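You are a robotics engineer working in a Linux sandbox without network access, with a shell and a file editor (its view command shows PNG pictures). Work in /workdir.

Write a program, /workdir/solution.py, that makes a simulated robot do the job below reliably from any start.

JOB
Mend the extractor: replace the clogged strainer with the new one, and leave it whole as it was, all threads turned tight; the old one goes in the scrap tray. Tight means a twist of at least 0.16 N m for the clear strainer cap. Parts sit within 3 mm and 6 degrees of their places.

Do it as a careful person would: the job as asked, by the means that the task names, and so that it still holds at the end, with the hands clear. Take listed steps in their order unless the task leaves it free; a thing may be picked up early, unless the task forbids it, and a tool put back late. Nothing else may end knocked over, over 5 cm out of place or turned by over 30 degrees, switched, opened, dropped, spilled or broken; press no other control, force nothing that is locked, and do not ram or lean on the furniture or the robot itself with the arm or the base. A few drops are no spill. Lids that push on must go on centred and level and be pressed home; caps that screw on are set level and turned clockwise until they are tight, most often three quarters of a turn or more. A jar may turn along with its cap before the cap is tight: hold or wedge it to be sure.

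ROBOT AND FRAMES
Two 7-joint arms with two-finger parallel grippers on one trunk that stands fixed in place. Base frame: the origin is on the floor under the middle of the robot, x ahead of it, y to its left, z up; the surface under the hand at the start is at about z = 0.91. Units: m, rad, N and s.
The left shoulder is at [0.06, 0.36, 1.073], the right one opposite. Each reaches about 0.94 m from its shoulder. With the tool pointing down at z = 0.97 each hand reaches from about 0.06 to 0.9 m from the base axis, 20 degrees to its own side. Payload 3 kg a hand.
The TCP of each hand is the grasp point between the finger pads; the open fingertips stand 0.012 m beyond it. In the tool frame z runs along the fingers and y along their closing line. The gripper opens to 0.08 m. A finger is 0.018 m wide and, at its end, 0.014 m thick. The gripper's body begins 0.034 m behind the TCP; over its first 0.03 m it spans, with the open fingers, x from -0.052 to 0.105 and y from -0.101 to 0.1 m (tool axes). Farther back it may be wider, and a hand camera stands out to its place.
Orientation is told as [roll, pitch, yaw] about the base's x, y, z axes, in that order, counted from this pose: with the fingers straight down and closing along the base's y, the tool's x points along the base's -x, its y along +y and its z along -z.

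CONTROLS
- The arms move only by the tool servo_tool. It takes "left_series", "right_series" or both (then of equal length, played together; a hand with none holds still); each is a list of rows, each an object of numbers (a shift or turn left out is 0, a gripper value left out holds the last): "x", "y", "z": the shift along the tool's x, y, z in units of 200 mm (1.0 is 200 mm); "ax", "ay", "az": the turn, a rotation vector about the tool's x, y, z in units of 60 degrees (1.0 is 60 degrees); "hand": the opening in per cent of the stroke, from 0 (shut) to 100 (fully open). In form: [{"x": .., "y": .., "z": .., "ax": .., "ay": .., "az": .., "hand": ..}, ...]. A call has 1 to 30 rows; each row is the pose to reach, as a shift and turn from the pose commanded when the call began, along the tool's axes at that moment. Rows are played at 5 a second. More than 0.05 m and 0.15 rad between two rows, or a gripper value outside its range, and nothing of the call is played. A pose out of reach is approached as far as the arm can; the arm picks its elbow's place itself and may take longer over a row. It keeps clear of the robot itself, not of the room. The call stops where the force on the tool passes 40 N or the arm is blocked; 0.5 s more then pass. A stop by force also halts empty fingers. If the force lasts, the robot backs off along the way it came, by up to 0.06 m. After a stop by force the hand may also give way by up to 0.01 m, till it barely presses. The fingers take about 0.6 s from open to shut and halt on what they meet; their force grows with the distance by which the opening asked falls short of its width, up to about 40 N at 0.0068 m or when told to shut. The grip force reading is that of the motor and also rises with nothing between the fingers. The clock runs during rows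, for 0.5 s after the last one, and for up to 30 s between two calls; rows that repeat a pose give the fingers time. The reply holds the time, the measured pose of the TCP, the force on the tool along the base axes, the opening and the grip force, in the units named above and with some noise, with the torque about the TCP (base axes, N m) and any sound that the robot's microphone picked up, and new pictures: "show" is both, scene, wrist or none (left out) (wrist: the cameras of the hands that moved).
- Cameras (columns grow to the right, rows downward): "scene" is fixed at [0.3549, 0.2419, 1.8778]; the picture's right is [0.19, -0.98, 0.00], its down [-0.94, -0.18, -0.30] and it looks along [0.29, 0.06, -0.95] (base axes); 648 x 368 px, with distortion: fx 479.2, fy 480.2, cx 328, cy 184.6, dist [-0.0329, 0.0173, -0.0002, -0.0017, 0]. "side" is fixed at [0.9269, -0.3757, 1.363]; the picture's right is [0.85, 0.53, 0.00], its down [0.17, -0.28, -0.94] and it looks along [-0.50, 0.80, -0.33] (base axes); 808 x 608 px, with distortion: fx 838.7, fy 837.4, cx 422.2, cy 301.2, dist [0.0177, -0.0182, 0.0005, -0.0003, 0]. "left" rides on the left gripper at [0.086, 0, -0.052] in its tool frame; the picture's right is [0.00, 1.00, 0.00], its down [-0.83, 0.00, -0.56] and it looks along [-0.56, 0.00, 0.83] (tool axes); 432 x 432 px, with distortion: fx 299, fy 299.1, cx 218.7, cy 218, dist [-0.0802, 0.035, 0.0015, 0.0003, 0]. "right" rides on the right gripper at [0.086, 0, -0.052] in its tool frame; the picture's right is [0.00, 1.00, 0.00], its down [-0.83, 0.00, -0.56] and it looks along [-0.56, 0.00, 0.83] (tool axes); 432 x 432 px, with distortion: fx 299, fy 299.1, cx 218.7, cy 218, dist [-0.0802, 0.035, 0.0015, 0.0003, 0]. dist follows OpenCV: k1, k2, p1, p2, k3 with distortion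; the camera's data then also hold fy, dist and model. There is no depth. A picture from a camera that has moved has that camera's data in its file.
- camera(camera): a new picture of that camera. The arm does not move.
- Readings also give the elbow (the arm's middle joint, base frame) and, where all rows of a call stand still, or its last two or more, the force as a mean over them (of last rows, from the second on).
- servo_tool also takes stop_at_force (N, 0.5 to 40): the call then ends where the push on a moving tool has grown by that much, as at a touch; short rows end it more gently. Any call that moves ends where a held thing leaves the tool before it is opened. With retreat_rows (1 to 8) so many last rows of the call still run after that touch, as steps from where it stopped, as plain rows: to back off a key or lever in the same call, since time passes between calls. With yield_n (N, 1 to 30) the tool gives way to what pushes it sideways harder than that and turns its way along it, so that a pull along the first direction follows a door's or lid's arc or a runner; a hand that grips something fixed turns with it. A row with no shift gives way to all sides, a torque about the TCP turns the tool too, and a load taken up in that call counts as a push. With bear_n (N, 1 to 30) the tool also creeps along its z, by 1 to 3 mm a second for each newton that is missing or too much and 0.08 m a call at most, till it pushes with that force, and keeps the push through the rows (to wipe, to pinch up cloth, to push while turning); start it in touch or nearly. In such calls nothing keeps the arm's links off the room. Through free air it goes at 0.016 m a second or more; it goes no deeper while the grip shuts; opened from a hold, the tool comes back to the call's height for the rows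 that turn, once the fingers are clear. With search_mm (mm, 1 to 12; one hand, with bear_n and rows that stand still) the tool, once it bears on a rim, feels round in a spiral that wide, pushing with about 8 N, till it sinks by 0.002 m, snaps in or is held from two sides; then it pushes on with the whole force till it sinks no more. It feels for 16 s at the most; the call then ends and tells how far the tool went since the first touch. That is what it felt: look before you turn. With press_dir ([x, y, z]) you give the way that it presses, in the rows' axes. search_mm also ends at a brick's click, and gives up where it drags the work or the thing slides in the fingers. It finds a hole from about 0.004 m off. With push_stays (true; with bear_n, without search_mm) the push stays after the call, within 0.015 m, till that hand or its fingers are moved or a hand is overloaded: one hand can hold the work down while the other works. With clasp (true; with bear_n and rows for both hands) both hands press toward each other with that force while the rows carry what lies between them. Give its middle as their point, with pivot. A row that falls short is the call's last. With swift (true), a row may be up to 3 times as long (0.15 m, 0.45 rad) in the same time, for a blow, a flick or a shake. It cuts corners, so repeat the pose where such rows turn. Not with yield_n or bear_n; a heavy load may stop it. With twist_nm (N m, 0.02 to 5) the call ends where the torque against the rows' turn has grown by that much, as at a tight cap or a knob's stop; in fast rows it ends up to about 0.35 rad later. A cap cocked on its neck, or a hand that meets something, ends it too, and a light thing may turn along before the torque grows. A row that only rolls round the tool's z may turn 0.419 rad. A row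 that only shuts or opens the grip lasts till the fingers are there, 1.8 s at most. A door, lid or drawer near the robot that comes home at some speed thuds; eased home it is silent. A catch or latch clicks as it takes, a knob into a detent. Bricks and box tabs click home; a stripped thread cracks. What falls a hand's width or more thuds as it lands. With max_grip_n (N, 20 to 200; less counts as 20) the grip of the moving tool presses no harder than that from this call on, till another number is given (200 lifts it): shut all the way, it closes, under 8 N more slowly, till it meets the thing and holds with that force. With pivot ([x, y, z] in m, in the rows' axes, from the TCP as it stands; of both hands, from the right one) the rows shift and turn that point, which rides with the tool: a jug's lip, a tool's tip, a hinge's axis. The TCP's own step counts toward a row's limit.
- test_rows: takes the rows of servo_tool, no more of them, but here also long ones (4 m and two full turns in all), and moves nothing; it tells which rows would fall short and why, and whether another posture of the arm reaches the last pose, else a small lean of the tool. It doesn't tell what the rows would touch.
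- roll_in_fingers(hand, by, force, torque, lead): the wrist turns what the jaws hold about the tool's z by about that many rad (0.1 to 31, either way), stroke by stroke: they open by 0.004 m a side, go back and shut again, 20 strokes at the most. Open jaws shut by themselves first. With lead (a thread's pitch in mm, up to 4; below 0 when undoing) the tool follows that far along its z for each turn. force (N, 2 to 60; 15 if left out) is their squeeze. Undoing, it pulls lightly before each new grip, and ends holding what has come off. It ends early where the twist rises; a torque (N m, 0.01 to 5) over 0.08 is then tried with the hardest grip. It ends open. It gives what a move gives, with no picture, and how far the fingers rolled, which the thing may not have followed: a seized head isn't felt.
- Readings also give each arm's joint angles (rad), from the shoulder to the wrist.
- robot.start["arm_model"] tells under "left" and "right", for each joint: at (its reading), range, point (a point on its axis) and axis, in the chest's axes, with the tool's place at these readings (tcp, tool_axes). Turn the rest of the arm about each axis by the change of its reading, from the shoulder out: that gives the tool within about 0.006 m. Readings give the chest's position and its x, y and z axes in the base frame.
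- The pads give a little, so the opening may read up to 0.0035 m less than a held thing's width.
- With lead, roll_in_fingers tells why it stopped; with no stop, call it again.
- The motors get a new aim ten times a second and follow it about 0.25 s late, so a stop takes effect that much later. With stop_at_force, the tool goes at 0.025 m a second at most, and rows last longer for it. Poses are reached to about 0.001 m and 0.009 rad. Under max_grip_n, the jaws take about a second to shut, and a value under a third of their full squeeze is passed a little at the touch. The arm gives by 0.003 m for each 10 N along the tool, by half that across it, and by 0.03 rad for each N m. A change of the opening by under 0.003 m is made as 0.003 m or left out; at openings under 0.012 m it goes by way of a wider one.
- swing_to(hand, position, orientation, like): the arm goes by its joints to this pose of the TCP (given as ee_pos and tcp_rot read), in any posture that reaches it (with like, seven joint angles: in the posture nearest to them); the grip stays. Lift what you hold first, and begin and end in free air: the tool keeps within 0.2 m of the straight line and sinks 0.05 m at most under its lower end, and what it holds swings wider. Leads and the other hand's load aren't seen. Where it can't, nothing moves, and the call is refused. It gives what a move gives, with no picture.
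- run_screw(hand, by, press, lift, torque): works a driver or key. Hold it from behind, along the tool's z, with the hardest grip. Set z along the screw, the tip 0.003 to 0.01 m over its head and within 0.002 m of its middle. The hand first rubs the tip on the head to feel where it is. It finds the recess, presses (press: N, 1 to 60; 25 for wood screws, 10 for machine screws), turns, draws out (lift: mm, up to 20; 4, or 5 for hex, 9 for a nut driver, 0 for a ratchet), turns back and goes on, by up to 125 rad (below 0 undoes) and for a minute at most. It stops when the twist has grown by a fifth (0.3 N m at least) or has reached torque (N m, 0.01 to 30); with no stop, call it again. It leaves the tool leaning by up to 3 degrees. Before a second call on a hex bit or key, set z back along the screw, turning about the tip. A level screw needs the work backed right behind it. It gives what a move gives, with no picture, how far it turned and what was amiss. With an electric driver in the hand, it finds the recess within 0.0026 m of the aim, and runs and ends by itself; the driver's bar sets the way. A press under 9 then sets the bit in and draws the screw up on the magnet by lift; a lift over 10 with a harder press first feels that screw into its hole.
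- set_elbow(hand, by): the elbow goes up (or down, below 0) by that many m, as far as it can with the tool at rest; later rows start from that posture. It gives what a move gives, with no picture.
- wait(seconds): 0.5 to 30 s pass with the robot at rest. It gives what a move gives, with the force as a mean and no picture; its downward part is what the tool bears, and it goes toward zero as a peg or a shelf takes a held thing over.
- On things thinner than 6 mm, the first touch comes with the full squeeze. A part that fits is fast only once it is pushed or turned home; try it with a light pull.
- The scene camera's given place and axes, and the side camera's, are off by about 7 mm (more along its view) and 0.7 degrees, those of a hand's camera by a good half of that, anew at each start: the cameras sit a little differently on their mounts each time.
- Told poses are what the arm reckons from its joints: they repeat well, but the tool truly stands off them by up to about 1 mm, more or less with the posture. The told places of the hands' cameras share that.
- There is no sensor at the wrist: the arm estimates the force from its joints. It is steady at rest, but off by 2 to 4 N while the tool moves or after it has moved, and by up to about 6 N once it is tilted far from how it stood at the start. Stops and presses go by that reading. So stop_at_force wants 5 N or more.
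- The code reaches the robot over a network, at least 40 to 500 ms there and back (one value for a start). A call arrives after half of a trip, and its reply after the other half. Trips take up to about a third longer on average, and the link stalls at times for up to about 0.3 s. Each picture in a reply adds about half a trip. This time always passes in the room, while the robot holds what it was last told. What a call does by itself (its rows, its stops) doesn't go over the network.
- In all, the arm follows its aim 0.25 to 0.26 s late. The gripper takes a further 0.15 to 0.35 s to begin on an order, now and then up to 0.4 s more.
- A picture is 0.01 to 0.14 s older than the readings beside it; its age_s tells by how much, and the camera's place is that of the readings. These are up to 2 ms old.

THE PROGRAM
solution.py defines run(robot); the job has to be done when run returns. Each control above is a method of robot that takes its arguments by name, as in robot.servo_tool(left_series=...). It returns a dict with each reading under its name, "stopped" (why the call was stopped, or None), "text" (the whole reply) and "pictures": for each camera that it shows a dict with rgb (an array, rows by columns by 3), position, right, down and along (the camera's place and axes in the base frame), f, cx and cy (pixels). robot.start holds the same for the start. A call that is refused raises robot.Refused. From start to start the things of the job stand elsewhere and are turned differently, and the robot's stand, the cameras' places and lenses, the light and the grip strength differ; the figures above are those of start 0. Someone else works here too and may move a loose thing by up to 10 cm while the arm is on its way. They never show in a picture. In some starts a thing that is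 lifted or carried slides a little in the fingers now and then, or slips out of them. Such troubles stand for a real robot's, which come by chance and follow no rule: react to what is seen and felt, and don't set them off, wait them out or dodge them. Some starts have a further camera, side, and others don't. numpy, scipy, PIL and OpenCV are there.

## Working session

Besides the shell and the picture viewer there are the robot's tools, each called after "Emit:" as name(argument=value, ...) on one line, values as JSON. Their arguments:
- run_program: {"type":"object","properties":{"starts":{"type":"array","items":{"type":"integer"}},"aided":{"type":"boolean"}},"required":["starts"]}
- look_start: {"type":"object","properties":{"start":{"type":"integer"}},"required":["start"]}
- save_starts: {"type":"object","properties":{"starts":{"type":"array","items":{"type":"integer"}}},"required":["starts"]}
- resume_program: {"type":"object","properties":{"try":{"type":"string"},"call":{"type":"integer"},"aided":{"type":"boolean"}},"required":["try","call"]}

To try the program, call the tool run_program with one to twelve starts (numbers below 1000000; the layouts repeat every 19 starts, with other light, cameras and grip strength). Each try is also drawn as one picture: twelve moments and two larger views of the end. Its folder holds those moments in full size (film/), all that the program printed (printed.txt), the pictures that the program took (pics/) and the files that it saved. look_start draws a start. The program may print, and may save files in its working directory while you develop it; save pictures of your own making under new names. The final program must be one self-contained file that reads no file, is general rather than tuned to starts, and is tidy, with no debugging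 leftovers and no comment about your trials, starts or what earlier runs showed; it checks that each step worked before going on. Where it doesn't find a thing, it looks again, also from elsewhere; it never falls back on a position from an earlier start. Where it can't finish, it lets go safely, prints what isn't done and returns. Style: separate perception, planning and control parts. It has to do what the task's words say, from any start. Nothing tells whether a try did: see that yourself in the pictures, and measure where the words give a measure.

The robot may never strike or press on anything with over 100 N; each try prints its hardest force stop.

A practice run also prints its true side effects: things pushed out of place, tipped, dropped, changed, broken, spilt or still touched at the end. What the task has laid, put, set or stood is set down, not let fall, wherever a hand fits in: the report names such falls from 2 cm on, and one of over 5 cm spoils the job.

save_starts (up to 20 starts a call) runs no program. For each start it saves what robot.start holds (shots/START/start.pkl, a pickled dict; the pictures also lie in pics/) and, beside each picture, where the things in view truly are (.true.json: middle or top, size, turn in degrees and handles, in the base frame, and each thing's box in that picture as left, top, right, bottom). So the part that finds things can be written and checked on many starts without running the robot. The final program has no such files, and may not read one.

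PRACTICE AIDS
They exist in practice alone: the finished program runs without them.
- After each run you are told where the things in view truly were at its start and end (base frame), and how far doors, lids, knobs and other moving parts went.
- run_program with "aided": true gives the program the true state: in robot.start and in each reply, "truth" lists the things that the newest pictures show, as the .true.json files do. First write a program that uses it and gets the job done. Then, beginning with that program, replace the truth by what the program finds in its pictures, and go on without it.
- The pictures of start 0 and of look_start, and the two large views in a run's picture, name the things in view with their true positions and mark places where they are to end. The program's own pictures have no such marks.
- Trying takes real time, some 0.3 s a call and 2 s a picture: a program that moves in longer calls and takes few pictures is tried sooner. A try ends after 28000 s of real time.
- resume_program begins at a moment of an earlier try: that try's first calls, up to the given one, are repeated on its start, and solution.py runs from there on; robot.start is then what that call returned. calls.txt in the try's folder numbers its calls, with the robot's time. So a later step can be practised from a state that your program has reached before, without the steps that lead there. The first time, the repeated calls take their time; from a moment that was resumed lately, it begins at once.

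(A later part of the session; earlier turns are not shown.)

```bash
cd /workdir; cat dev/trace.py build.py; ls runs
```

```text
import sys, time, traceback, pickle, functools
np.set_printoptions(precision=4, suppress=True, linewidth=200)
LOG = open('log.txt', 'w', buffering=1)
STATE = {}
def note(*a): print('%6.1f' % STATE['job'].arm.readings.get('clock', 0), *a, file=LOG)
def brief(v):
    if isinstance(v, Sighting): return 'S(%.2f %s tilt %.0f)' % (v.score, v.placement.centre, np.degrees(v.placement.tilt))
    if isinstance(v, Pose): return 'P(%s y%.2f p%.2f)' % (v.position, v.yaw, v.pitch)
    if isinstance(v, Part): return v.name
    if isinstance(v, View): return 'view'
    if isinstance(v, (list, tuple)): return '[%d: %s]' % (len(v), ' '.join(brief(x) for x in v[:2]))
    if isinstance(v, float): return '%.4f' % v
    return str(v)[:90] if isinstance(v, (np.ndarray, str, bool, int, Footprint)) or v is None else ''
def traced(f, name, extra=None):
    @functools.wraps(f)
    def g(*a, **k):
        t = time.time()
        try: r = f(*a, **k)
        except Setback as e:
            note(name, 'SETBACK', e); raise
        note(name, ' '.join(brief(x) for x in a if isinstance(x, Part)), '->', brief(r), extra(a[0]) if extra else '', '(%.0fs)' % (time.time() - t)); return r
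    return g
def hs(h):
    a = h.arm
    return '| %s w %.4f F %s Tz %.2f %s' % (brief(a.pose), a.opening, a.reading('contact_force').round(1), a.reading('ft_torque')[2], 'hold %.4f %.4f %.3f foot %.4f' % (h.hold.x, h.hold.z, h.hold.lean, h.foot_height) if h.part else '')
for n in ('find_extractor', 'find_tray', 'fit_near', 'fit_held', 'fit_freely', 'search_part', 'calibrate_mount', 'turn_extractor', 'free_spots'):
    globals()[n] = traced(globals()[n], n)
for n in ('first_reached', 'grip', 'release', 'check_hold', 'lift', 'lower', 'feel_for_opening', 'cap_is_free', 'start_thread', 'nip_up', 'regrip_cap', 'recover'):
    setattr(Hand, n, traced(getattr(Hand, n), n, hs))
_play = Arm.play
def play(self, poses, opening=None, **k):
    r = _play(self, poses, opening, **k)
    heard = [l for l in self.readings['text'].split('\n') if l.startswith('heard')]
    if r or heard: note('  stop', r, heard, brief(self.pose), self.reading('contact_force'))
    if len(poses) == 1 and STATE['job'].hand.part is CAP and abs(self.pose.position[2] - 1.035) < .004: print('%.2f' % self.reading('ft_torque')[2], end=' ', file=LOG)
    return r
Arm.play = play
def run(robot):
    job = STATE['job'] = Job(robot)
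    if 'prepare_test' in globals(): prepare_test(robot, job)
    t = time.time()
    try: job.run()
    except Exception:
        traceback.print_exc(file=LOG); print(traceback.format_exc()[-600:])
    note('end', '%.0fs real' % (time.time() - t))
import glob,sys
s='\n\n'.join(open(f).read().strip('\n')+'\n' for f in sorted(glob.glob('/workdir/src/p*.py')))
for extra in sys.argv[1:]: s+='\n\n'+open(extra).read()
open('/workdir/solution.py','w').write(s); compile(s,'solution.py','exec'); print(len(s.split('\n')),'lines; longest',max(map(len,s.split('\n'))))
002_start0
003_start0
004_start0
005_start0
006_start0
007_start0
008_start1
008_start3
009_start10
009_start11
009_start12
009_start17
009_start2
009_start3
009_start4
009_start5
009_start6
009_start7
009_start8
009_start9
010_start1002
010_start121
010_start13
010_start14
010_start15
010_start16
010_start18
010_start19
010_start2503
010_start40004
011_start0
011_start11
011_start15
011_start2
011_start5
011_start6
011_start9
012_start0
```

Emit:
run_program(starts=[201,202,203,204,205,206,207,208])

```text
start 201: the program ran to its end; ended at 460 s after 221 calls; force stops 0; side effects: none; picture: runs/013_start201/film.png
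truly, at the start (base frame, m): strainer middle [0.622, 0.25, 0.938], turned -68.0 degrees; clear strainer cap middle [0.73, 0.392, 1.02], turned -90.0 degrees; clogged strainer middle [0.73, 0.392, 1.013], turned -90.0 degrees; scrap top [0.73, 0.256, 0.914], turned 46.0 degrees; extractor middle [0.73, 0.435, 0.964], turned -90.0 degrees
truly, at the end (base frame, m): strainer middle [0.731, 0.391, 1.013], turned -67.0 degrees; clear strainer cap middle [0.73, 0.391, 1.02], turned -40.0 degrees; clogged strainer middle [0.731, 0.255, 0.942], turned -86.0 degrees; scrap top [0.73, 0.256, 0.914], turned 46.0 degrees; extractor middle [0.73, 0.434, 0.964], turned -90.0 degrees; scrap tray middle [0.73, 0.256, 0.922], turned 46.0 degrees; medium measuring cylinder middle [1.05, 0.18, 1.01], turned -90.0 degrees; top wide drawer middle [0.772, 0.225, 0.752], slid to 0.0 (shut 0.0, open 0.42); kitchen scale middle [1.1, 0.42, 0.919], turned -90.0 degrees
truly, parts that move: kitchen scale tare button slides from 0 (shut) to 2 (open) mm: -0 at the start, -0 to -0 on the way, -0 at the end; top wide drawer slides from 0 (shut) to 420 (open) mm: 0 at the start, 0 to 0 on the way, 0 at the end; middle wide drawer slides from 0 (shut) to 420 (open) mm: 0 at the start, 0 to 0 on the way, 0 at the end
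The extractor is mended.

start 202: the program ran to its end; ended at 470 s after 214 calls; force stops 0; side effects: none; picture: runs/013_start202/film.png
truly, at the start (base frame, m): strainer middle [0.309, 0.481, 0.938], turned 180.0 degrees; clear strainer cap middle [0.43, 0.492, 1.02], turned -90.0 degrees; clogged strainer middle [0.43, 0.492, 1.013], turned -90.0 degrees; scrap top [0.311, 0.337, 0.914], turned -158.0 degrees; dirty beaker middle [0.58, 0.01, 0.946], turned -30.0 degrees; extractor middle [0.43, 0.535, 0.964], turned -90.0 degrees; scrap tray middle [0.311, 0.337, 0.922], turned -158.0 degrees; medium measuring cylinder middle [0.75, 0.28, 1.01], turned -90.0 degrees
truly, at the end (base frame, m): strainer middle [0.431, 0.491, 1.013], turned -179.0 degrees; clear strainer cap middle [0.43, 0.491, 1.02], turned -39.0 degrees; clogged strainer middle [0.308, 0.337, 0.942], turned -133.0 degrees; scrap top [0.311, 0.337, 0.914], turned -158.0 degrees; extractor middle [0.43, 0.534, 0.964], turned -90.0 degrees; scrap tray middle [0.311, 0.337, 0.922], turned -158.0 degrees; kitchen scale tare button middle [0.714, 0.465, 0.929], slid to -0.0 (shut 0.0, open 0.002); medium measuring cylinder middle [0.75, 0.28, 1.01], turned -90.0 degrees; kitchen scale middle [0.8, 0.52, 0.919], turned -90.0 degrees
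truly, parts that move: kitchen scale tare button slides from 0 (shut) to 2 (open) mm: -0 at the start, -0 to -0 on the way, -0 at the end; middle wide drawer slides from 0 (shut) to 420 (open) mm: 0 at the start, 0 to 0 on the way, 0 at the end; top wide drawer slides from 0 (shut) to 420 (open) mm: 0 at the start, 0 to 0 on the way, 0 at the end
The extractor is mended.

start 203: the program ran to its end; ended at 548 s after 256 calls; force stops 0; side effects: none; picture: runs/013_start203/film.png
truly, at the start (base frame, m): strainer middle [0.606, 0.339, 0.938], turned 9.0 degrees; clear strainer cap middle [0.73, 0.392, 1.02], turned -90.0 degrees; clogged strainer middle [0.73, 0.392, 1.013], turned -90.0 degrees; scrap top [0.745, 0.255, 0.914], turned -90.0 degrees; scrap tray middle [0.745, 0.255, 0.922], turned -90.0 degrees
truly, at the end (base frame, m): strainer middle [0.73, 0.391, 1.013], turned -2.0 degrees; clear strainer cap middle [0.729, 0.391, 1.02], turned -38.0 degrees; clogged strainer middle [0.745, 0.254, 0.942], turned -85.0 degrees; scrap top [0.745, 0.255, 0.914], turned -90.0 degrees; extractor middle [0.73, 0.434, 0.964], turned -91.0 degrees; scrap tray middle [0.745, 0.255, 0.922], turned -90.0 degrees; kitchen scale tare button middle [1.014, 0.365, 0.929], slid to -0.0 (shut 0.0, open 0.002); medium measuring cylinder middle [1.05, 0.18, 1.01], turned -90.0 degrees; top wide drawer middle [0.772, 0.225, 0.752], slid to 0.0 (shut 0.0, open 0.42); kitchen scale middle [1.1, 0.42, 0.919], turned -90.0 degrees
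truly, parts that move: kitchen scale tare button slides from 0 (shut) to 2 (open) mm: -0 at the start, -0 to -0 on the way, -0 at the end; top wide drawer slides from 0 (shut) to 420 (open) mm: 0 at the start, 0 to 0 on the way, 0 at the end; middle wide drawer slides from 0 (shut) to 420 (open) mm: 0 at the start, 0 to 0 on the way, 0 at the end
Setback: the cap is not where it was.
The extractor is mended.

start 204: the program ran to its end; ended at 491 s after 213 calls; force stops 0; side effects: none; picture: runs/013_start204/film.png
truly, at the start (base frame, m): strainer middle [0.599, 0.389, 0.938], turned 163.0 degrees; clear strainer cap middle [0.73, 0.392, 1.02], turned -90.0 degrees; clogged strainer middle [0.73, 0.392, 1.013], turned -90.0 degrees; scrap top [0.676, 0.235, 0.914], turned 107.0 degrees; scrap tray middle [0.676, 0.235, 0.922], turned 107.0 degrees
truly, at the end (base frame, m): strainer middle [0.731, 0.391, 1.013], turned 175.0 degrees; clear strainer cap middle [0.73, 0.392, 1.02], turned -39.0 degrees; clogged strainer middle [0.674, 0.233, 0.942], turned -131.0 degrees; scrap top [0.676, 0.235, 0.914], turned 107.0 degrees; extractor middle [0.73, 0.435, 0.964], turned -90.0 degrees; scrap tray middle [0.676, 0.235, 0.922], turned 107.0 degrees; kitchen scale tare button middle [1.014, 0.365, 0.929], slid to -0.0 (shut 0.0, open 0.002); medium measuring cylinder middle [1.05, 0.18, 1.01], turned -90.0 degrees; top wide drawer middle [0.771, 0.225, 0.752], slid to 0.0 (shut 0.0, open 0.42); kitchen scale middle [1.1, 0.42, 0.919], turned -90.0 degrees
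truly, parts that move: kitchen scale tare button slides from 0 (shut) to 2 (open) mm: -0 at the start, -0 to -0 on the way, -0 at the end; top wide drawer slides from 0 (shut) to 420 (open) mm: 0 at the start, 0 to 0 on the way, 0 at the end; middle wide drawer slides from 0 (shut) to 420 (open) mm: 0 at the start, 0 to 0 on the way, 0 at the end
The extractor is mended.

start 205: the program ran to its end; ended at 573 s after 232 calls; force stops 0; side effects: none; picture: runs/013_start205/film.png
truly, at the start (base frame, m): strainer middle [0.615, 0.213, 0.938], turned 26.0 degrees; clear strainer cap middle [0.63, 0.392, 1.02], turned -90.0 degrees; clogged strainer middle [0.63, 0.392, 1.013], turned -90.0 degrees; scrap top [0.506, 0.198, 0.914], turned 84.0 degrees; scrap tray middle [0.506, 0.198, 0.922], turned 84.0 degrees; dirty beaker middle [0.78, -0.09, 0.946], turned -30.0 degrees
truly, at the end (base frame, m): strainer middle [0.625, 0.391, 1.013], turned 22.0 degrees; clear strainer cap middle [0.624, 0.391, 1.02], turned 41.0 degrees; clogged strainer middle [0.504, 0.198, 0.942], turned -131.0 degrees; scrap top [0.506, 0.198, 0.914], turned 84.0 degrees; extractor middle [0.627, 0.434, 0.964], turned -94.0 degrees; scrap tray middle [0.506, 0.198, 0.922], turned 84.0 degrees; kitchen scale tare button middle [0.914, 0.365, 0.929], slid to -0.0 (shut 0.0, open 0.002); medium measuring cylinder middle [0.95, 0.18, 1.01], turned -90.0 degrees; top wide drawer middle [0.672, 0.225, 0.752], slid to 0.0 (shut 0.0, open 0.42); kitchen scale middle [1.0, 0.42, 0.919], turned -90.0 degrees
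truly, parts that move: kitchen scale tare button slides from 0 (shut) to 2 (open) mm: -0 at the start, -0 to -0 on the way, -0 at the end; middle wide drawer slides from 0 (shut) to 420 (open) mm: 0 at the start, 0 to 0 on the way, 0 at the end; top wide drawer slides from 0 (shut) to 420 (open) mm: 0 at the start, 0 to 0 on the way, 0 at the end
Setback: the cap is not where it was.
The extractor is mended.

start 206: the program ran to its end; ended at 518 s after 263 calls; force stops 0; side effects: none; picture: runs/013_start206/film.png
truly, at the start (base frame, m): strainer middle [0.611, 0.323, 0.938], turned 108.0 degrees; clear strainer cap middle [0.73, 0.392, 1.02], turned -90.0 degrees; clogged strainer middle [0.73, 0.392, 1.013], turned -90.0 degrees; scrap top [0.716, 0.255, 0.914], turned 116.0 degrees; scrap tray middle [0.716, 0.255, 0.922], turned 116.0 degrees
truly, at the end (base frame, m): strainer middle [0.73, 0.392, 1.013], turned 51.0 degrees; clear strainer cap middle [0.73, 0.392, 1.02], turned -68.0 degrees; clogged strainer middle [0.716, 0.254, 0.942], turned -90.0 degrees; scrap top [0.716, 0.255, 0.914], turned 116.0 degrees; extractor middle [0.73, 0.435, 0.964], turned -90.0 degrees; scrap tray middle [0.716, 0.255, 0.922], turned 116.0 degrees; kitchen scale tare button middle [1.014, 0.365, 0.929], slid to -0.0 (shut 0.0, open 0.002); medium measuring cylinder middle [1.05, 0.18, 1.01], turned -90.0 degrees; top wide drawer middle [0.771, 0.225, 0.752], slid to 0.0 (shut 0.0, open 0.42); kitchen scale middle [1.1, 0.42, 0.919], turned -90.0 degrees
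truly, parts that move: kitchen scale tare button slides from 0 (shut) to 2 (open) mm: -0 at the start, -0 to -0 on the way, -0 at the end; top wide drawer slides from 0 (shut) to 420 (open) mm: 0 at the start, 0 to 0 on the way, 0 at the end; middle wide drawer slides from 0 (shut) to 420 (open) mm: 0 at the start, 0 to 0 on the way, 0 at the end
The extractor is mended.

start 207: the program ran to its end; ended at 466 s after 228 calls; force stops 0; side effects: none; picture: runs/013_start207/film.png
truly, at the start (base frame, m): strainer middle [0.612, 0.44, 0.938], turned -13.0 degrees; clear strainer cap middle [0.73, 0.392, 1.02], turned -90.0 degrees; clogged strainer middle [0.73, 0.392, 1.013], turned -90.0 degrees; scrap top [0.601, 0.272, 0.914], turned -174.0 degrees; scrap tray middle [0.601, 0.272, 0.922], turned -174.0 degrees
truly, at the end (base frame, m): strainer middle [0.725, 0.39, 1.013], turned -3.0 degrees; clear strainer cap middle [0.724, 0.389, 1.02], turned -43.0 degrees; clogged strainer middle [0.598, 0.271, 0.942], turned -131.0 degrees; scrap top [0.601, 0.272, 0.914], turned -174.0 degrees; extractor middle [0.727, 0.432, 0.964], turned -93.0 degrees; scrap tray middle [0.601, 0.272, 0.922], turned -174.0 degrees; kitchen scale tare button middle [1.014, 0.365, 0.929], slid to -0.0 (shut 0.0, open 0.002); medium measuring cylinder middle [1.05, 0.18, 1.01], turned -90.0 degrees; top wide drawer middle [0.772, 0.225, 0.752], slid to 0.0 (shut 0.0, open 0.42); kitchen scale middle [1.1, 0.42, 0.919], turned -90.0 degrees
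truly, parts that move: kitchen scale tare button slides from 0 (shut) to 2 (open) mm: -0 at the start, -0 to -0 on the way, -0 at the end; top wide drawer slides from 0 (shut) to 420 (open) mm: 0 at the start, 0 to 0 on the way, 0 at the end; middle wide drawer slides from 0 (shut) to 420 (open) mm: 0 at the start, 0 to 0 on the way, 0 at the end
The extractor is mended.

start 208: the program ran to its end; ended at 856 s after 341 calls; force stops 0; side effects: ex body was pushed out of place; picture: runs/013_start208/film.png
truly, at the start (base frame, m): strainer middle [0.693, 0.141, 0.938], turned 97.0 degrees; clear strainer cap middle [0.73, 0.392, 1.02], turned -90.0 degrees; clogged strainer middle [0.73, 0.392, 1.013], turned -90.0 degrees; scrap top [0.699, 0.247, 0.914], turned -155.0 degrees; extractor middle [0.73, 0.435, 0.964], turned -90.0 degrees
truly, at the end (base frame, m): strainer middle [0.658, 0.374, 1.013], turned 132.0 degrees; clear strainer cap middle [0.658, 0.375, 1.02], turned -79.0 degrees; clogged strainer middle [0.697, 0.246, 0.942], turned 140.0 degrees; scrap top [0.699, 0.247, 0.914], turned -155.0 degrees; extractor middle [0.682, 0.411, 0.964], turned -124.0 degrees; scrap tray middle [0.699, 0.247, 0.922], turned -155.0 degrees; kitchen scale tare button middle [1.014, 0.365, 0.929], slid to -0.0 (shut 0.0, open 0.002); top wide drawer middle [0.772, 0.225, 0.752], slid to 0.0 (shut 0.0, open 0.42); medium measuring cylinder middle [1.05, 0.18, 1.01], turned -90.0 degrees
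truly, parts that move: kitchen scale tare button slides from 0 (shut) to 2 (open) mm: -0 at the start, -0 to -0 on the way, -0 at the end; top wide drawer slides from 0 (shut) to 420 (open) mm: 0 at the start, 0 to 0 on the way, 0 at the end; middle wide drawer slides from 0 (shut) to 420 (open) mm: 0 at the start, 0 to 0 on the way, 0 at the end
Setback: the arm stopped: stopped in row 4 (left hand): the held thing left the tool; the commanded pose is now the measured one.
Setback: the clogged strainer has slipped out of the fingers.
solution.py:366: RuntimeWarning: invalid value encountered in divide
  scores[chunk] += (agreement * seen).sum(1) / np.maximum(seen.sum(1), 0.7 * weights.sum(1))
Setback: the clogged strainer was not found.
Setback: the cap has to be taken anew.
Setback: the cap is not where it was.
The extractor is mended.
```

```bash
cd /workdir; cut -c1-260 runs/013_start208/log.txt | grep -v "regrip_cap.*zzz" | sed -n 20,200p
```

```text
 145.7 regrip_cap  -> None | P([0.7302 0.3909 1.0386] y-1.20 p0.00) w 0.0493 F [-0.7  3.1 -0.1] Tz 0.01 hold 0.0000 0.0140 0.000 foot 0.0893 (11s)
 153.5 cap_is_free  -> False | P([0.7302 0.3918 1.0404] y1.51 p0.00) w 0.0493 F [-1.1  2.8 -0.7] Tz 0.03 hold 0.0000 0.0140 0.000 foot 0.0911 (3s)
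 166.4 regrip_cap  -> None | P([0.7303 0.3906 1.0403] y-1.20 p-0.00) w 0.0495 F [-0.8  0.6 -0.2] Tz -0.04 hold 0.0000 0.0140 0.000 foot 0.0910 (10s)
 173.2 cap_is_free  -> True | P([0.7305 0.3905 1.0445] y1.50 p-0.01) w 0.0495 F [-1.5  3.  -0.7] Tz -0.06 hold 0.0000 0.0140 0.000 foot 0.0952 (2s)
 176.6 lift  -> None | P([0.7303 0.3902 1.0784] y1.50 p-0.01) w 0.0495 F [ 0.1 -0.1 -2. ] Tz -0.09 hold 0.0000 0.0140 0.000 foot 0.1291 (4s)
 176.6 free_spots cap -> [8: [0.6027 0.3306] [0.5987 0.3906]]  (0s)
 176.6 first_reached  -> P([0.6027 0.3306 0.9493] y0.50 p0.00) | P([0.7303 0.3902 1.0784] y1.50 p-0.01) w 0.0495 F [ 0.1 -0.1 -2. ] Tz -0.09 hold 0.0000 0.0140 0.000 foot 0.1291 (1s)
 181.6 fit_held cap -> S(0.85 [0.6028 0.3296 0.9701] tilt 0)  (1s)
 181.6 check_hold  -> view | P([0.6028 0.331  0.9833] y0.50 p0.00) w 0.0495 F [ 2.3  1.6 -0.4] Tz 0.02 hold 0.0000 0.0140 0.000 foot 0.0340 (1s)
 189.4   stop stopped in row 20 (left hand): the force on the tool changed by as much as was asked; the commanded pose now lies on the row's line, as far along as the tool got [] P([0.6024 0.3307 0.948 ] y0.50 p0.00) [-0.3  1.6  0. ]
 189.4 lower  -> -0.0013 | P([0.6024 0.3307 0.948 ] y0.50 p0.00) w 0.0495 F [-0.3  1.6  0. ] Tz 0.06 hold 0.0000 0.0140 0.000 foot -0.0013 (14s)
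 192.4 release  -> None | P([0.6023 0.3309 1.0034] y0.50 p0.00) w 0.0734 F [0.5 0.8 0.3] Tz -0.09  (2s)
 192.4 fit_near cap -> S(0.84 [0.6018 0.3295 0.9346] tilt 0)  (0s)
 192.4 first_reached  -> P([0.7307 0.3906 1.0303] y0.90 p0.00) | P([0.6023 0.3309 1.0034] y0.50 p0.00) w 0.0734 F [0.5 0.8 0.3] Tz -0.09  (1s)
 197.1 fit_near clogged strainer -> S(0.75 [0.7303 0.3901 1.0132] tilt 0)  (0s)
 199.3 fit_near clogged strainer -> S(0.60 [0.7297 0.3899 1.0132] tilt 0)  (0s)
 208.3 fit_near clogged strainer -> S(0.56 [0.7313 0.3916 1.0122] tilt 0)  (0s)
 211.7 grip clogged strainer -> None | P([0.7299 0.39   1.0302] y0.90 p0.00) w 0.0269 F [ 1.4  1.9 -0.4] Tz 0.05 hold 0.0002 0.0170 -0.000 foot 0.0750 (3s)
 215.1 lift  -> None | P([0.7302 0.3897 1.064 ] y0.90 p0.00) w 0.0269 F [ 0.1  1.5 -2.3] Tz -0.11 hold 0.0002 0.0170 -0.000 foot 0.1088 (3s)
 216.5   stop stopped in row 4 (left hand): the held thing left the tool; the commanded pose is now the measured one [] P([0.72   0.3449 1.0801] y0.90 p-0.01) [-0.1  1.6 -1. ]
 220.5 recover SETBACK the clogged strainer has slipped out of the fingers
 222.7 recover  -> None | P([0.72   0.345  1.0801] y0.90 p-0.00) w 0.0510 F [-0.1  1.4 -1.1] Tz -0.02  (1s)
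 227.6 find_extractor  -> Footprint(xy=array([0.7305, 0.3913]), yaw=np.float64(1.6))  (0s)
 227.6 find_tray  -> Footprint(xy=array([0.6993, 0.2458]), yaw=np.float64(0.42700000000000005))  (0s)
 243.5 search_part clogged strainer -> [0: ]  (13s)
 243.5 search_part clogged strainer -> [0: ]  (5s)
 266.7 find_tray  -> Footprint(xy=array([0.6991, 0.2452]), yaw=np.float64(0.42700000000000005))  (0s)
 266.7 search_part clogged strainer -> [0: ]  (4s)
 274.4 find_tray  -> Footprint(xy=array([0.6992, 0.245 ]), yaw=np.float64(0.42700000000000005))  (0s)
 274.4 search_part clogged strainer -> [2: S(0.65 [0.6635 0.3812 1.0132] tilt 180) S(0.61 [0.6603 0.3737 0.9983] tilt 90)]  (4s)
 296.6 search_part clogged strainer -> [1: S(0.48 [0.6898 0.4255 0.9975] tilt 90)]  (22s)
 328.9 search_part clogged strainer -> [0: ]  (19s)
 349.8 find_tray  -> Footprint(xy=array([0.6964, 0.241 ]), yaw=np.float64(0.41800000000000004))  (0s)
 349.8 search_part clogged strainer -> [0: ]  (3s)
 356.0 find_tray  -> Footprint(xy=array([0.7017, 0.2444]), yaw=np.float64(0.49900000000000005))  (0s)
 356.0 search_part clogged strainer -> [0: ]  (3s)
 361.4 recover  -> None | P([0.7526 0.1415 1.1911] y-0.00 p-0.10) w 0.0801 F [-0.2  1.9  1. ] Tz 0.04  (3s)
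 364.5 find_extractor  -> Footprint(xy=array([0.6595, 0.3728]), yaw=np.float64(0.955))  (0s)
 366.9 find_extractor  -> Footprint(xy=array([0.6621, 0.3758]), yaw=np.float64(0.955))  (0s)
 382.4 fit_near flange -> S(0.77 [0.6584 0.3742 0.9901] tilt 0)  (0s)
 382.4 turn_extractor  -> Footprint(xy=array([0.6584, 0.3742]), yaw=np.float64(0.96))  (0s)
 382.4 find_tray  -> Footprint(xy=array([0.6999, 0.2456]), yaw=np.float64(0.42700000000000005))  (0s)
 382.4 search_part clogged strainer -> [1: S(0.73 [0.6574 0.3739 1.0128] tilt 0)]  (5s)
 406.4 search_part clogged strainer -> [5: S(0.66 [0.657  0.3738 1.0126] tilt 0) S(0.57 [0.658  0.3682 1.0136] tilt 17)]  (12s)
 406.4 first_reached  -> P([0.657  0.3738 1.0296] y0.20 p0.00) | P([0.6633 0.3488 1.1125] y1.80 p-0.00) w 0.0801 F [-1.5  2.5  0.4] Tz 0.06  (7s)
 424.6 fit_near clogged strainer -> S(0.69 [0.6567 0.3736 1.0127] tilt 0)  (0s)
 426.9 fit_near clogged strainer -> S(0.63 [0.6571 0.3741 1.0122] tilt 0)  (0s)
 436.1 fit_near clogged strainer -> S(0.54 [0.6584 0.3743 1.012 ] tilt 0)  (0s)
 439.5 grip clogged strainer -> None | P([0.6578 0.3743 1.0293] y0.20 p-0.00) w 0.0265 F [-0.9  2.   0.1] Tz 0.06 hold 0.0007 0.0171 -0.002 foot 0.0739 (4s)
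 442.9 lift  -> None | P([0.6577 0.3743 1.0633] y0.20 p-0.00) w 0.0265 F [0.6 1.7 0.5] Tz -0.02 hold 0.0007 0.0171 -0.002 foot 0.1079 (5s)
 445.3 fit_held clogged strainer -> S(0.54 [0.6986 0.2448 1.0531] tilt 23)  (1s)
 445.3 check_hold  -> view | P([0.6991 0.2453 1.0805] y0.19 p-0.00) w 0.0265 F [-0.6  0.6 -1.2] Tz -0.05 hold 0.0007 0.0274 0.400 foot 0.1148 (2s)
 445.3 find_tray  -> Footprint(xy=array([0.6988, 0.2458]), yaw=np.float64(0.42700000000000005))  (0s)
 445.3 first_reached  -> P([0.7101 0.2447 0.9673] y-0.10 p0.40) | P([0.6991 0.2453 1.0805] y0.19 p-0.00) w 0.0265 F [-0.6  0.6 -1.2] Tz -0.05 hold 0.0007 0.0274 0.400 foot 0.1148 (1s)
 449.4 fit_held clogged strainer -> S(0.69 [0.705  0.2438 0.9845] tilt 23)  (1s)
 449.4 check_hold  -> view | P([0.7098 0.2447 1.0011] y-0.10 p0.40) w 0.0265 F [ 0.6  1.  -1.4] Tz 0.05 hold -0.0021 0.0172 -0.008 foot 0.0462 (1s)
 457.8   stop stopped in row 20 (left hand): the force on the tool changed by as much as was asked; the commanded pose now lies on the row's line, as far along as the tool got [] P([0.6968 0.2455 0.9583] y-0.10 p-0.01) [1.8 1.5 0.8]
 457.8 lower  -> -0.0011 | P([0.6968 0.2455 0.9583] y-0.10 p-0.01) w 0.0265 F [1.8 1.5 0.8] Tz 0.03 hold -0.0021 0.0172 -0.008 foot 0.0029 (14s)
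 460.7 release  -> None | P([0.6967 0.2453 1.0134] y-0.10 p-0.01) w 0.0507 F [ 0.3  1.6 -0.2] Tz -0.10  (2s)
 460.7 fit_near clogged strainer -> S(0.82 [0.698  0.245  0.9412] tilt 0)  (0s)
 460.7 find_tray  -> Footprint(xy=array([0.6982, 0.2463]), yaw=np.float64(0.47200000000000003))  (0s)
 460.7 first_reached  -> P([0.6932 0.1385 0.955 ] y-0.40 p0.00) | P([0.6967 0.2453 1.0134] y-0.10 p-0.01) w 0.0507 F [ 0.3  1.6 -0.2] Tz -0.10  (1s)
 464.3 fit_near new strainer -> S(0.86 [0.6934 0.139  0.9371] tilt 0)  (0s)
 466.6 fit_near new strainer -> S(0.83 [0.6937 0.1389 0.9372] tilt 0)  (0s)
 475.5 fit_near new strainer -> S(0.57 [0.6939 0.1385 0.9378] tilt 0)  (0s)
 478.9 grip new strainer -> None | P([0.6936 0.1396 0.9538] y-0.40 p0.00) w 0.0267 F [2.1 0.1 1.4] Tz 0.02 hold -0.0004 0.0166 0.005 foot -0.0011 (3s)
 482.3 lift  -> None | P([0.6935 0.1394 0.9875] y-0.40 p0.00) w 0.0267 F [-0.6  1.2 -1.1] Tz -0.05 hold -0.0004 0.0166 0.005 foot 0.0326 (5s)
 486.0 fit_held new strainer -> S(0.73 [0.6586 0.3732 1.0735] tilt 1)  (1s)
 486.0 check_hold  -> view | P([0.658  0.374  1.0902] y0.20 p0.01) w 0.0267 F [ 0.9  0.7 -0.4] Tz -0.08 hold -0.0004 0.0166 0.005 foot 0.1353 (2s)
 486.0 fit_near flange -> S(0.85 [0.6587 0.3743 0.9887] tilt 0)  (0s)
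 488.9 fit_held new strainer -> S(0.69 [0.6595 0.3735 1.047 ] tilt 1)  (1s)
 488.9 check_hold  -> view | P([0.6591 0.3744 1.0638] y0.20 p0.01) w 0.0267 F [ 0.4  1.3 -0.1] Tz -0.05 hold -0.0004 0.0166 0.005 foot 0.1089 (2s)
 497.1   stop stopped in row 22 (left hand): the force on the tool changed by as much as was asked; the commanded pose now lies on the row's line, as far along as the tool got [] P([0.6586 0.3739 1.0286] y0.20 p0.01) [ 1.7  2.5 -0.5]
 497.1 lower  -> -0.0013 | P([0.6586 0.3739 1.0286] y0.20 p0.01) w 0.0267 F [ 1.7  2.5 -0.5] Tz 0.03 hold -0.0004 0.0166 0.005 foot 0.0737 (15s)
 500.0 release  -> None | P([0.6584 0.3739 1.0839] y0.20 p0.01) w 0.0507 F [ 0.2  1.1 -0.2] Tz -0.10  (3s)
 500.0 fit_near flange -> S(0.73 [0.6585 0.3744 0.9892] tilt 0)  (0s)
 500.0 fit_near new strainer -> S(0.66 [0.6582 0.373  1.0121] tilt 0)  (0s)
 500.0 first_reached  -> P([0.6018 0.3295 0.9486] y0.90 p-0.40) | P([0.6584 0.3739 1.0839] y0.20 p0.01) w 0.0507 F [ 0.2  1.1 -0.2] Tz -0.10  (1s)
 505.5 fit_near cap -> S(0.80 [0.6018 0.3291 0.9348] tilt 0)  (0s)
 507.8 fit_near cap -> S(0.80 [0.6018 0.3289 0.9348] tilt 0)  (0s)
 516.7 fit_near cap -> S(0.81 [0.6014 0.3286 0.9352] tilt 0)  (0s)
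 520.6 grip cap -> None | P([0.6019 0.3296 0.9492] y0.90 p-0.39) w 0.0498 F [-0.2  1.1 -0.5] Tz -0.05 hold 0.0061 0.0130 -0.394 foot -0.0004 (4s)
 523.9 lift  -> None | P([0.6015 0.3294 0.9837] y0.90 p-0.39) w 0.0498 F [-0.1  2.2  0.9] Tz -0.07 hold 0.0061 0.0130 -0.394 foot 0.0341 (4s)
 523.9 free_spots cap -> [8: [0.5947 0.4826] [0.5947 0.3066]]  (0s)
 523.9 first_reached  -> P([0.5953 0.2067 0.9496] y0.20 p-0.39) | P([0.6015 0.3294 0.9837] y0.90 p-0.39) w 0.0498 F [-0.1  2.2  0.9] Tz -0.07 hold 0.0061 0.0130 -0.394 foot 0.0341 (1s)
 528.4 fit_held cap -> S(0.75 [0.5956 0.2052 0.969 ] tilt 1)  (1s)
 528.4 check_hold  -> view | P([0.5958 0.2062 0.9829] y0.20 p-0.40) w 0.0498 F [-0.9  0.1  1.2] Tz -0.02 hold 0.0061 0.0130 -0.394 foot 0.0333 (1s)
 536.5   stop stopped in row 21 (left hand): the force on the tool changed by as much as was asked; the commanded pose now lies on the row's line, as far along as the tool got [] P([0.5957 0.2067 0.9492] y0.20 p-0.40) [-1.5 -0.1  0.8]
 536.5 lower  -> -0.0004 | P([0.5957 0.2067 0.9492] y0.20 p-0.40) w 0.0496 F [-1.5 -0.1  0.8] Tz -0.01 hold 0.0061 0.0130 -0.394 foot -0.0004 (15s)
 539.5 release  -> None | P([0.595  0.2069 1.0041] y0.20 p-0.40) w 0.0738 F [-0.6  0.4  1.1] Tz 0.06  (2s)
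 539.5 fit_near cap -> S(0.82 [0.5957 0.2056 0.9348] tilt 0)  (0s)
 542.1 recover  -> None | P([0.5951 0.2069 1.0038] y0.20 p-0.40) w 0.0738 F [-0.6  0.4  1.1] Tz 0.06  (2s)
 546.6 find_extractor  -> Footprint(xy=array([0.6583, 0.3706]), yaw=np.float64(0.955))  (0s)
 546.6 find_tray  -> Footprint(xy=array([0.699 , 0.2457]), yaw=np.float64(0.42700000000000005))  (0s)
 563.2 search_part cap -> [2: S(0.83 [0.5964 0.2057 0.9345] tilt 0) S(0.45 [0.5964 0.2058 0.9336] tilt 180)]  (19s)
 563.2 first_reached  -> P([0.5964 0.2057 0.9485] y0.20 p0.00) | P([0.6016 0.1797 1.0487] y1.80 p-0.00) w 0.0797 F [ 1.3  1.8 -1.3] Tz 0.02  (10s)
 587.8 fit_near cap -> S(0.83 [0.5965 0.2058 0.9346] tilt 0)  (0s)
 590.1 fit_near cap -> S(0.08 [0.5901 0.2163 0.9346] tilt 0)  (0s)
 592.7 recover  -> None | P([0.5955 0.2056 0.9825] y0.20 p0.00) w 0.0738 F [0.4 2.5 0.4] Tz -0.02  (1s)
 597.0 find_extractor  -> Footprint(xy=array([0.658 , 0.3703]), yaw=np.float64(0.955))  (0s)
 597.0 find_tray  -> Footprint(xy=array([0.6986, 0.2453]), yaw=np.float64(0.42700000000000005))  (0s)
 612.9 search_part cap -> [2: S(0.78 [0.5783 0.2728 0.9346] tilt 0) S(0.45 [0.5783 0.2728 0.9334] tilt 180)]  (20s)
 649.0 search_part cap -> [2: S(0.81 [0.5784 0.2726 0.9346] tilt 0) S(0.43 [0.5784 0.2726 0.9338] tilt 180)]  (22s)
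 649.0 first_reached  -> P([0.5784 0.2726 0.9486] y0.50 p0.00) | P([0.5839 0.2479 1.0495] y1.80 p0.00) w 0.0797 F [ 0.4  0.8 -0.4] Tz -0.04  (11s)
 672.2 fit_near cap -> S(0.84 [0.5782 0.2724 0.9345] tilt 0)  (0s)
 674.5 fit_near cap -> S(0.84 [0.5779 0.2722 0.9349] tilt 0)  (0s)
 683.3 fit_near cap -> S(0.81 [0.5779 0.2723 0.935 ] tilt 0)  (0s)
 686.7 grip cap -> None | P([0.5782 0.272  0.9482] y0.50 p-0.00) w 0.0500 F [-0.3  2.  -0.8] Tz -0.06 hold 0.0002 0.0133 -0.002 foot -0.0004 (3s)
 690.0 lift  -> None | P([0.5778 0.2721 0.982 ] y0.50 p-0.00) w 0.0500 F [1.4 1.7 0.7] Tz -0.08 hold 0.0002 0.0133 -0.002 foot 0.0334 (4s)
 694.1 fit_held cap -> S(0.59 [0.6602 0.3749 1.0868] tilt 0)  (1s)
 694.1 check_hold  -> view | P([0.6592 0.3756 1.1001] y1.50 p0.00) w 0.0500 F [ 0.4 -1.6 -1.4] Tz -0.05 hold 0.0002 0.0133 -0.002 foot 0.1515 (2s)
 694.1 fit_near flange -> S(0.71 [0.6584 0.3746 0.9884] tilt 0)  (0s)
 697.0 fit_held cap -> S(0.59 [0.6586 0.3741 1.0631] tilt 1)  (1s)
 697.0 check_hold  -> view | P([0.6581 0.3747 1.0763] y1.50 p0.00) w 0.0500 F [ 0.5 -1.2  0. ] Tz 0.04 hold 0.0002 0.0133 -0.002 foot 0.1277 (2s)
 705.1   stop stopped in row 21 (left hand): the force on the tool changed by as much as was asked; the commanded pose now lies on the row's line, as far along as the tool got [] P([0.6577 0.3746 1.0415] y1.50 p0.00) [1.  1.2 0.4]
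 705.1 lower  -> -0.0001 | P([0.6577 0.3746 1.0415] y1.50 p0.00) w 0.0500 F [1.  1.2 0.4] Tz 0.09 hold 0.0002 0.0133 -0.002 foot 0.0929 (16s)
 710.8 start_thread  -> None | P([0.6578 0.3751 1.0398] y-1.20 p0.01) w 0.0500 F [-0.9  5.7  4.1] Tz -0.13 hold 0.0002 0.0133 -0.002 foot 0.0912 (9s)
 724.3 regrip_cap  -> None | P([0.6578 0.3743 1.0409] y1.50 p0.00) w 0.0500 F [-4.4 -0.9  0. ] Tz 0.08 hold 0.0000 0.0140 0.000 foot 0.0916 (13s)
 757.1 regrip_cap  -> None | P([0.6579 0.3743 1.0397] y1.50 p0.00) w 0.0500 F [ 1.5 -0.6  0. ] Tz 0.09 hold 0.0000 0.0140 0.000 foot 0.0904 (13s)
 787.0 regrip_cap  -> None | P([0.6581 0.3743 1.0383] y1.49 p0.00) w 0.0500 F [0.1 0.2 1.9] Tz -0.07 hold 0.0000 0.0140 0.000 foot 0.0890 (12s)
 819.1 regrip_cap  -> None | P([0.658  0.3745 1.0374] y1.50 p0.01) w 0.0500 F [1.1 0.6 0.1] Tz -0.05 hold 0.0000 0.0140 0.000 foot 0.0881 (11s)
 830.3   stop stopped in row 20 (left hand): the torque grew by the amount asked; the commanded pose is now the measured one [] P([0.6582 0.3745 1.0363] y-0.16 p0.01) [-0.5  1.   0.3]
-0.01 0.27 0.22 0.26 0.27 0.31 0.25 0.62  837.3 nip_up  -> True | P([0.6582 0.3745 1.0362] y-0.25 p0.01) w 0.0500 F [0.4 0.  0.7] Tz 0.62 hold 0.0000 0.0140 0.000 foot 0.0869 (10s)
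 840.2 release  -> None | P([0.6579 0.3744 1.0916] y-0.27 p0.01) w 0.0740 F [1.8 2.7 1.1] Tz -0.02  (2s)
 854.5 fit_freely cap -> S(0.65 [0.6586 0.3737 1.0202] tilt 1)  (1s)
 856.4 end 959s real
```

View /workdir/runs/013_start208/film.png

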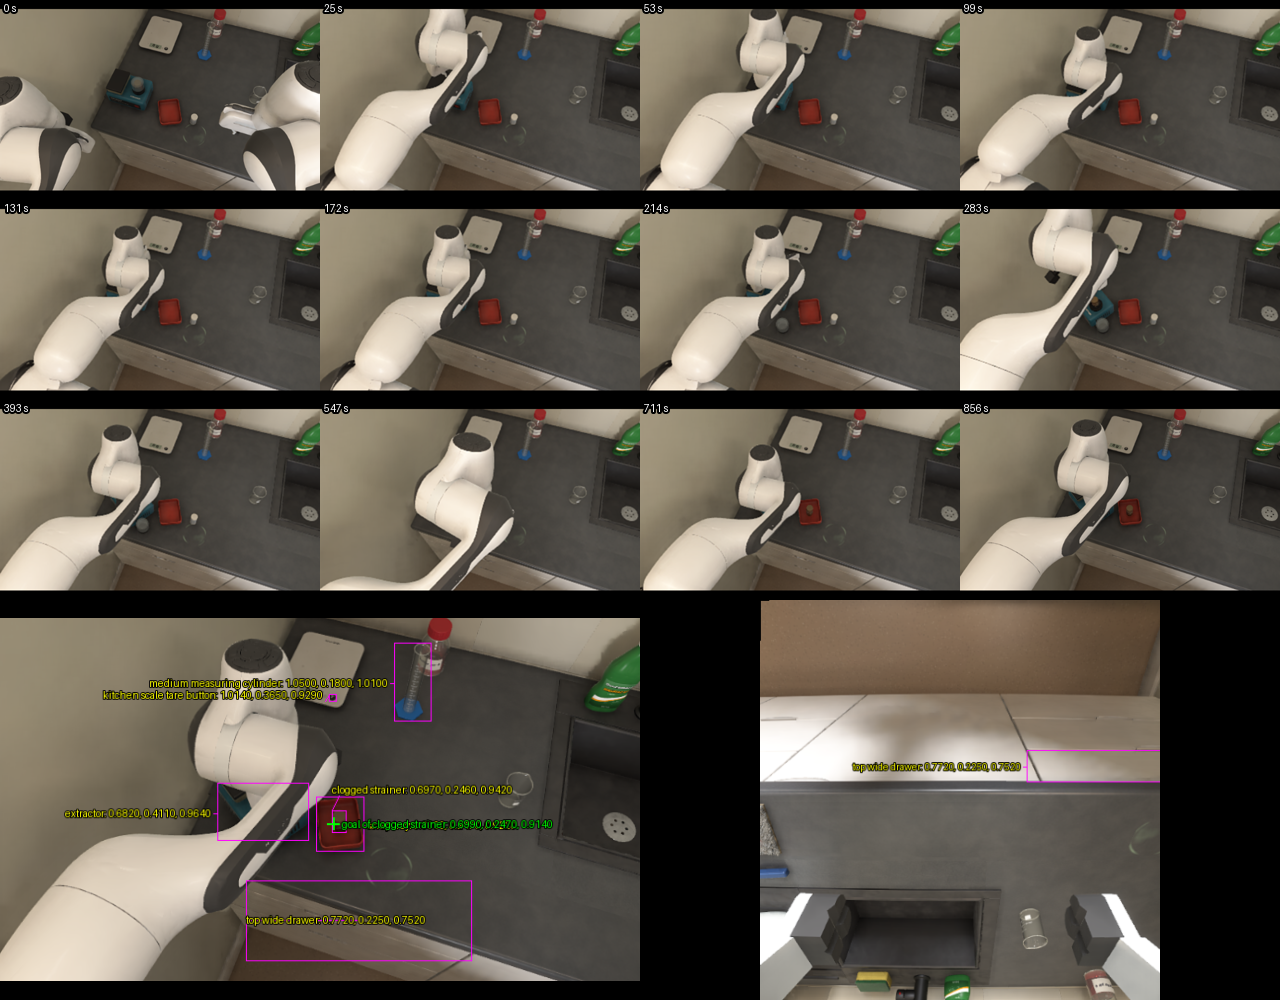

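```bash
cd /workdir/runs/013_start208; ls; awk '{print}' calls.txt | sed -n 95,135p | cut -c1-220; ls pics | head -80 | tr '\n' ' '
```

```text
calls.txt
film
film.png
log.txt
pics
printed.txt
solution.py
95 197.2 s camera
96 199.3 s servo_tool
97 199.5 s camera
98 200.8 s servo_tool
99 201.9 s servo_tool
100 206.2 s servo_tool
101 207.2 s servo_tool
102 208.3 s servo_tool
103 208.5 s camera
104 210.4 s servo_tool
105 211.7 s servo_tool
106 213.8 s servo_tool
107 215.1 s servo_tool
108 216.5 s servo_tool
109 218.7 s wait
110 220.5 s servo_tool
111 222.7 s wait
112 227.6 s servo_tool
113 227.8 s camera
114 233.8 s servo_tool
115 234.0 s camera
116 239.0 s servo_tool
117 239.2 s camera
118 243.5 s servo_tool
119 243.7 s camera
120 263.4 s servo_tool
121 266.7 s servo_tool
122 266.9 s camera
123 274.4 s servo_tool
124 274.6 s camera
125 282.9 s servo_tool
126 287.0 s servo_tool
127 287.1 s camera
128 292.1 s servo_tool
129 292.3 s camera
130 296.6 s servo_tool
131 296.8 s camera
132 314.1 s servo_tool
133 318.6 s servo_tool
134 318.8 s camera
135 324.3 s servo_tool
000_left.json 000_left.png 000_right.json 000_right.png 000_scene.json 000_scene.png 000_side.json 000_side.png 002_scene.json 002_scene.png 004_left.json 004_left.png 007_left.json 007_left.png 009_left.json 009_left.png 012_left.json 012_left.png 014_left.json 014_left.png 017_left.json 017_left.png 019_left.json 019_left.png 022_left.json 022_left.png 025_left.json 025_left.png 027_left.json 027_left.png 032_left.json 032_left.png 034_left.json 034_left.png 041_left.json 041_left.png 108_left.json 108_left.png 115_left.json 115_left.png 118_left.json 118_left.png 120_left.json 120_left.png 127_left.json 127_left.png 139_left.json 139_left.png 141_left.json 141_left.png 143_left.json 143_left.png 146_left.json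 146_left.png 150_left.json 150_left.png 152_left.json 152_left.png 156_left.json 156_left.png 158_left.json 158_left.png 160_left.json 160_left.png 164_left.json 164_left.png 166_left.json 166_left.png 168_left.json 168_left.png 172_left.json 172_left.png 174_left.json 174_left.png 178_left.json 178_left.png 180_left.json 180_left.png 182_left.json 182_left.png 
```

```bash
cd /workdir/runs; for s in 201 202 203 204 205 206 207; do echo == $s; grep -E "nip_up|torque grew|heard|SETBACK|end " 013_start$s/log.txt | cut -c1-330; done
```

```text
== 201
 432.9   stop stopped in row 19 (left hand): the torque grew by the amount asked; the commanded pose is now the measured one [] P([0.73   0.3924 1.0367] y-0.14 p0.01) [-0.2  0.3  0.1]
0.22 0.27 0.28 0.24 0.24 0.20 0.26 0.28 0.69  440.4 nip_up  -> True | P([0.73   0.3924 1.0366] y-0.25 p0.01) w 0.0487 F [-0.4 -1.1 -0.2] Tz 0.69 hold 0.0000 0.0140 0.000 foot 0.0867 (16s)
 459.5 end 531s real
== 202
 444.2   stop stopped in row 20 (left hand): the torque grew by the amount asked; the commanded pose is now the measured one [] P([0.4297 0.491  1.036 ] y-0.18 p0.00) [-0.3  1.6  3.3]
0.16 0.25 0.32 0.27 0.29 0.68  449.9 nip_up  -> True | P([0.4297 0.491  1.036 ] y-0.24 p0.00) w 0.0488 F [0.2 1.3 1.5] Tz 0.68 hold 0.0000 0.0140 0.000 foot 0.0871 (12s)
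 469.4 end 545s real
== 203
 506.4   stop stopped in row 5 (left hand): the torque grew by the amount asked; the commanded pose is now the measured one [] P([0.7307 0.3924 1.0343] y0.42 p0.00) [ 0.  -0.3 -0.1]
0.17 0.13 0.13 0.09 0.07 0.14 0.05 0.08 -0.01 0.11 0.02 0.03 0.02 0.07 0.12 0.12 0.26 0.27 0.31 0.30 0.32 0.31  524.6 nip_up  ->  | P([0.7309 0.3917 1.0341] y0.10 p0.00) w 0.0488 F [ 1.  -2.6  0.3] Tz 0.31 hold 0.0000 0.0140 0.000 foot 0.0853 (31s)
 527.5   stop stopped in row 10 (left hand): the torque grew by the amount asked; the commanded pose is now the measured one [] P([0.7307 0.3912 1.0339] y-0.22 p0.00) [-1.4 -0.9 -0.5]
0.42 0.75  529.1 nip_up  -> True | P([0.7307 0.3912 1.0339] y-0.22 p0.00) w 0.0488 F [-1.1 -1.  -0.4] Tz 0.75 hold 0.0000 0.0140 0.000 foot 0.0851 (3s)
 547.7 end 657s real
== 204
 465.2   stop stopped in row 21 (left hand): the torque grew by the amount asked; the commanded pose is now the measured one [] P([0.7298 0.3919 1.0333] y-0.21 p0.00) [ 1.9 -0.1  0.1]
0.17 0.29 0.53 1.07  469.4 nip_up  -> True | P([0.7298 0.3919 1.0333] y-0.24 p0.00) w 0.0486 F [ 1.8 -1.3  0.1] Tz 1.07 hold 0.0000 0.0140 0.000 foot 0.0850 (9s)
 490.7 end 558s real
== 205
 548.5   stop stopped in row 22 (left hand): the torque grew by the amount asked; the commanded pose is now the measured one [] P([0.6268 0.3905 1.034 ] y-0.23 p-0.00) [-5.2 -0.5 -0.5]
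0.19 0.52 0.89  551.6 nip_up  -> True | P([0.6269 0.3905 1.034 ] y-0.24 p-0.00) w 0.0490 F [-4.8 -1.6 -0.1] Tz 0.89 hold 0.0000 0.0140 0.000 foot 0.0849 (5s)
 572.5 end 629s real
== 206
 354.0   stop stopped in row 7 (left hand): the torque grew by the amount asked; the commanded pose is now the measured one [] P([0.73   0.3916 1.0405] y0.39 p-0.00) [ 1.1  3.2 -1.2]
 374.6 nip_up  ->  | P([0.73   0.3917 1.0404] y0.06 p-0.00) w 0.0486 F [ 0.3  2.5 -0.7] Tz 0.11 hold 0.0000 0.0140 0.000 foot 0.0912 (35s)
 463.6   stop stopped in row 13 (left hand): the torque grew by the amount asked; the commanded pose is now the measured one [] P([0.7301 0.3917 1.0359] y1.01 p0.00) [ 1.7  0.2 -0.5]
0.17 0.08 0.02 0.00 0.03 -0.01 0.09 0.13 -0.03 0.02 0.01 0.02 0.02 0.07 0.09 0.07 -0.02 -0.01 -0.02 -0.01 0.04 0.07  484.1 nip_up  ->  | P([0.7302 0.3917 1.0357] y0.68 p0.00) w 0.0486 F [ 2.   2.3 -2.4] Tz 0.07 hold 0.0000 0.0140 0.000 foot 0.0865 (40s)
 490.8   stop stopped in row 23 (left hand): the torque grew by the amount asked; the commanded pose is now the measured one [] P([0.7303 0.3913 1.0353] y-0.19 p0.00) [ 0.9  0.9 -2.1]
0.39 0.37 0.41 0.37 0.45 0.40 0.37 0.58  498.4 nip_up  -> True | P([0.7302 0.3913 1.0352] y-0.29 p0.00) w 0.0486 F [ 0.5  0.9 -1.3] Tz 0.58 hold 0.0000 0.0140 0.000 foot 0.0860 (13s)
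 517.7 end 647s real
== 207
 430.7   stop stopped in row 20 (left hand): the torque grew by the amount asked; the commanded pose is now the measured one [] P([0.7283 0.3881 1.036 ] y-0.15 p0.01) [-1.4  0.9  0.6]
0.05 0.26 0.27 0.26 0.26 0.31 0.29 0.28 0.35 0.31 0.35 0.37 0.37 0.36 0.35 0.37 0.40 0.79  446.6 nip_up  -> True | P([0.7283 0.3875 1.0358] y-0.39 p0.01) w 0.0493 F [-2.7 -2.3  0.6] Tz 0.79 hold 0.0000 0.0140 0.000 foot 0.0864 (31s)
 465.5 end 542s real
```

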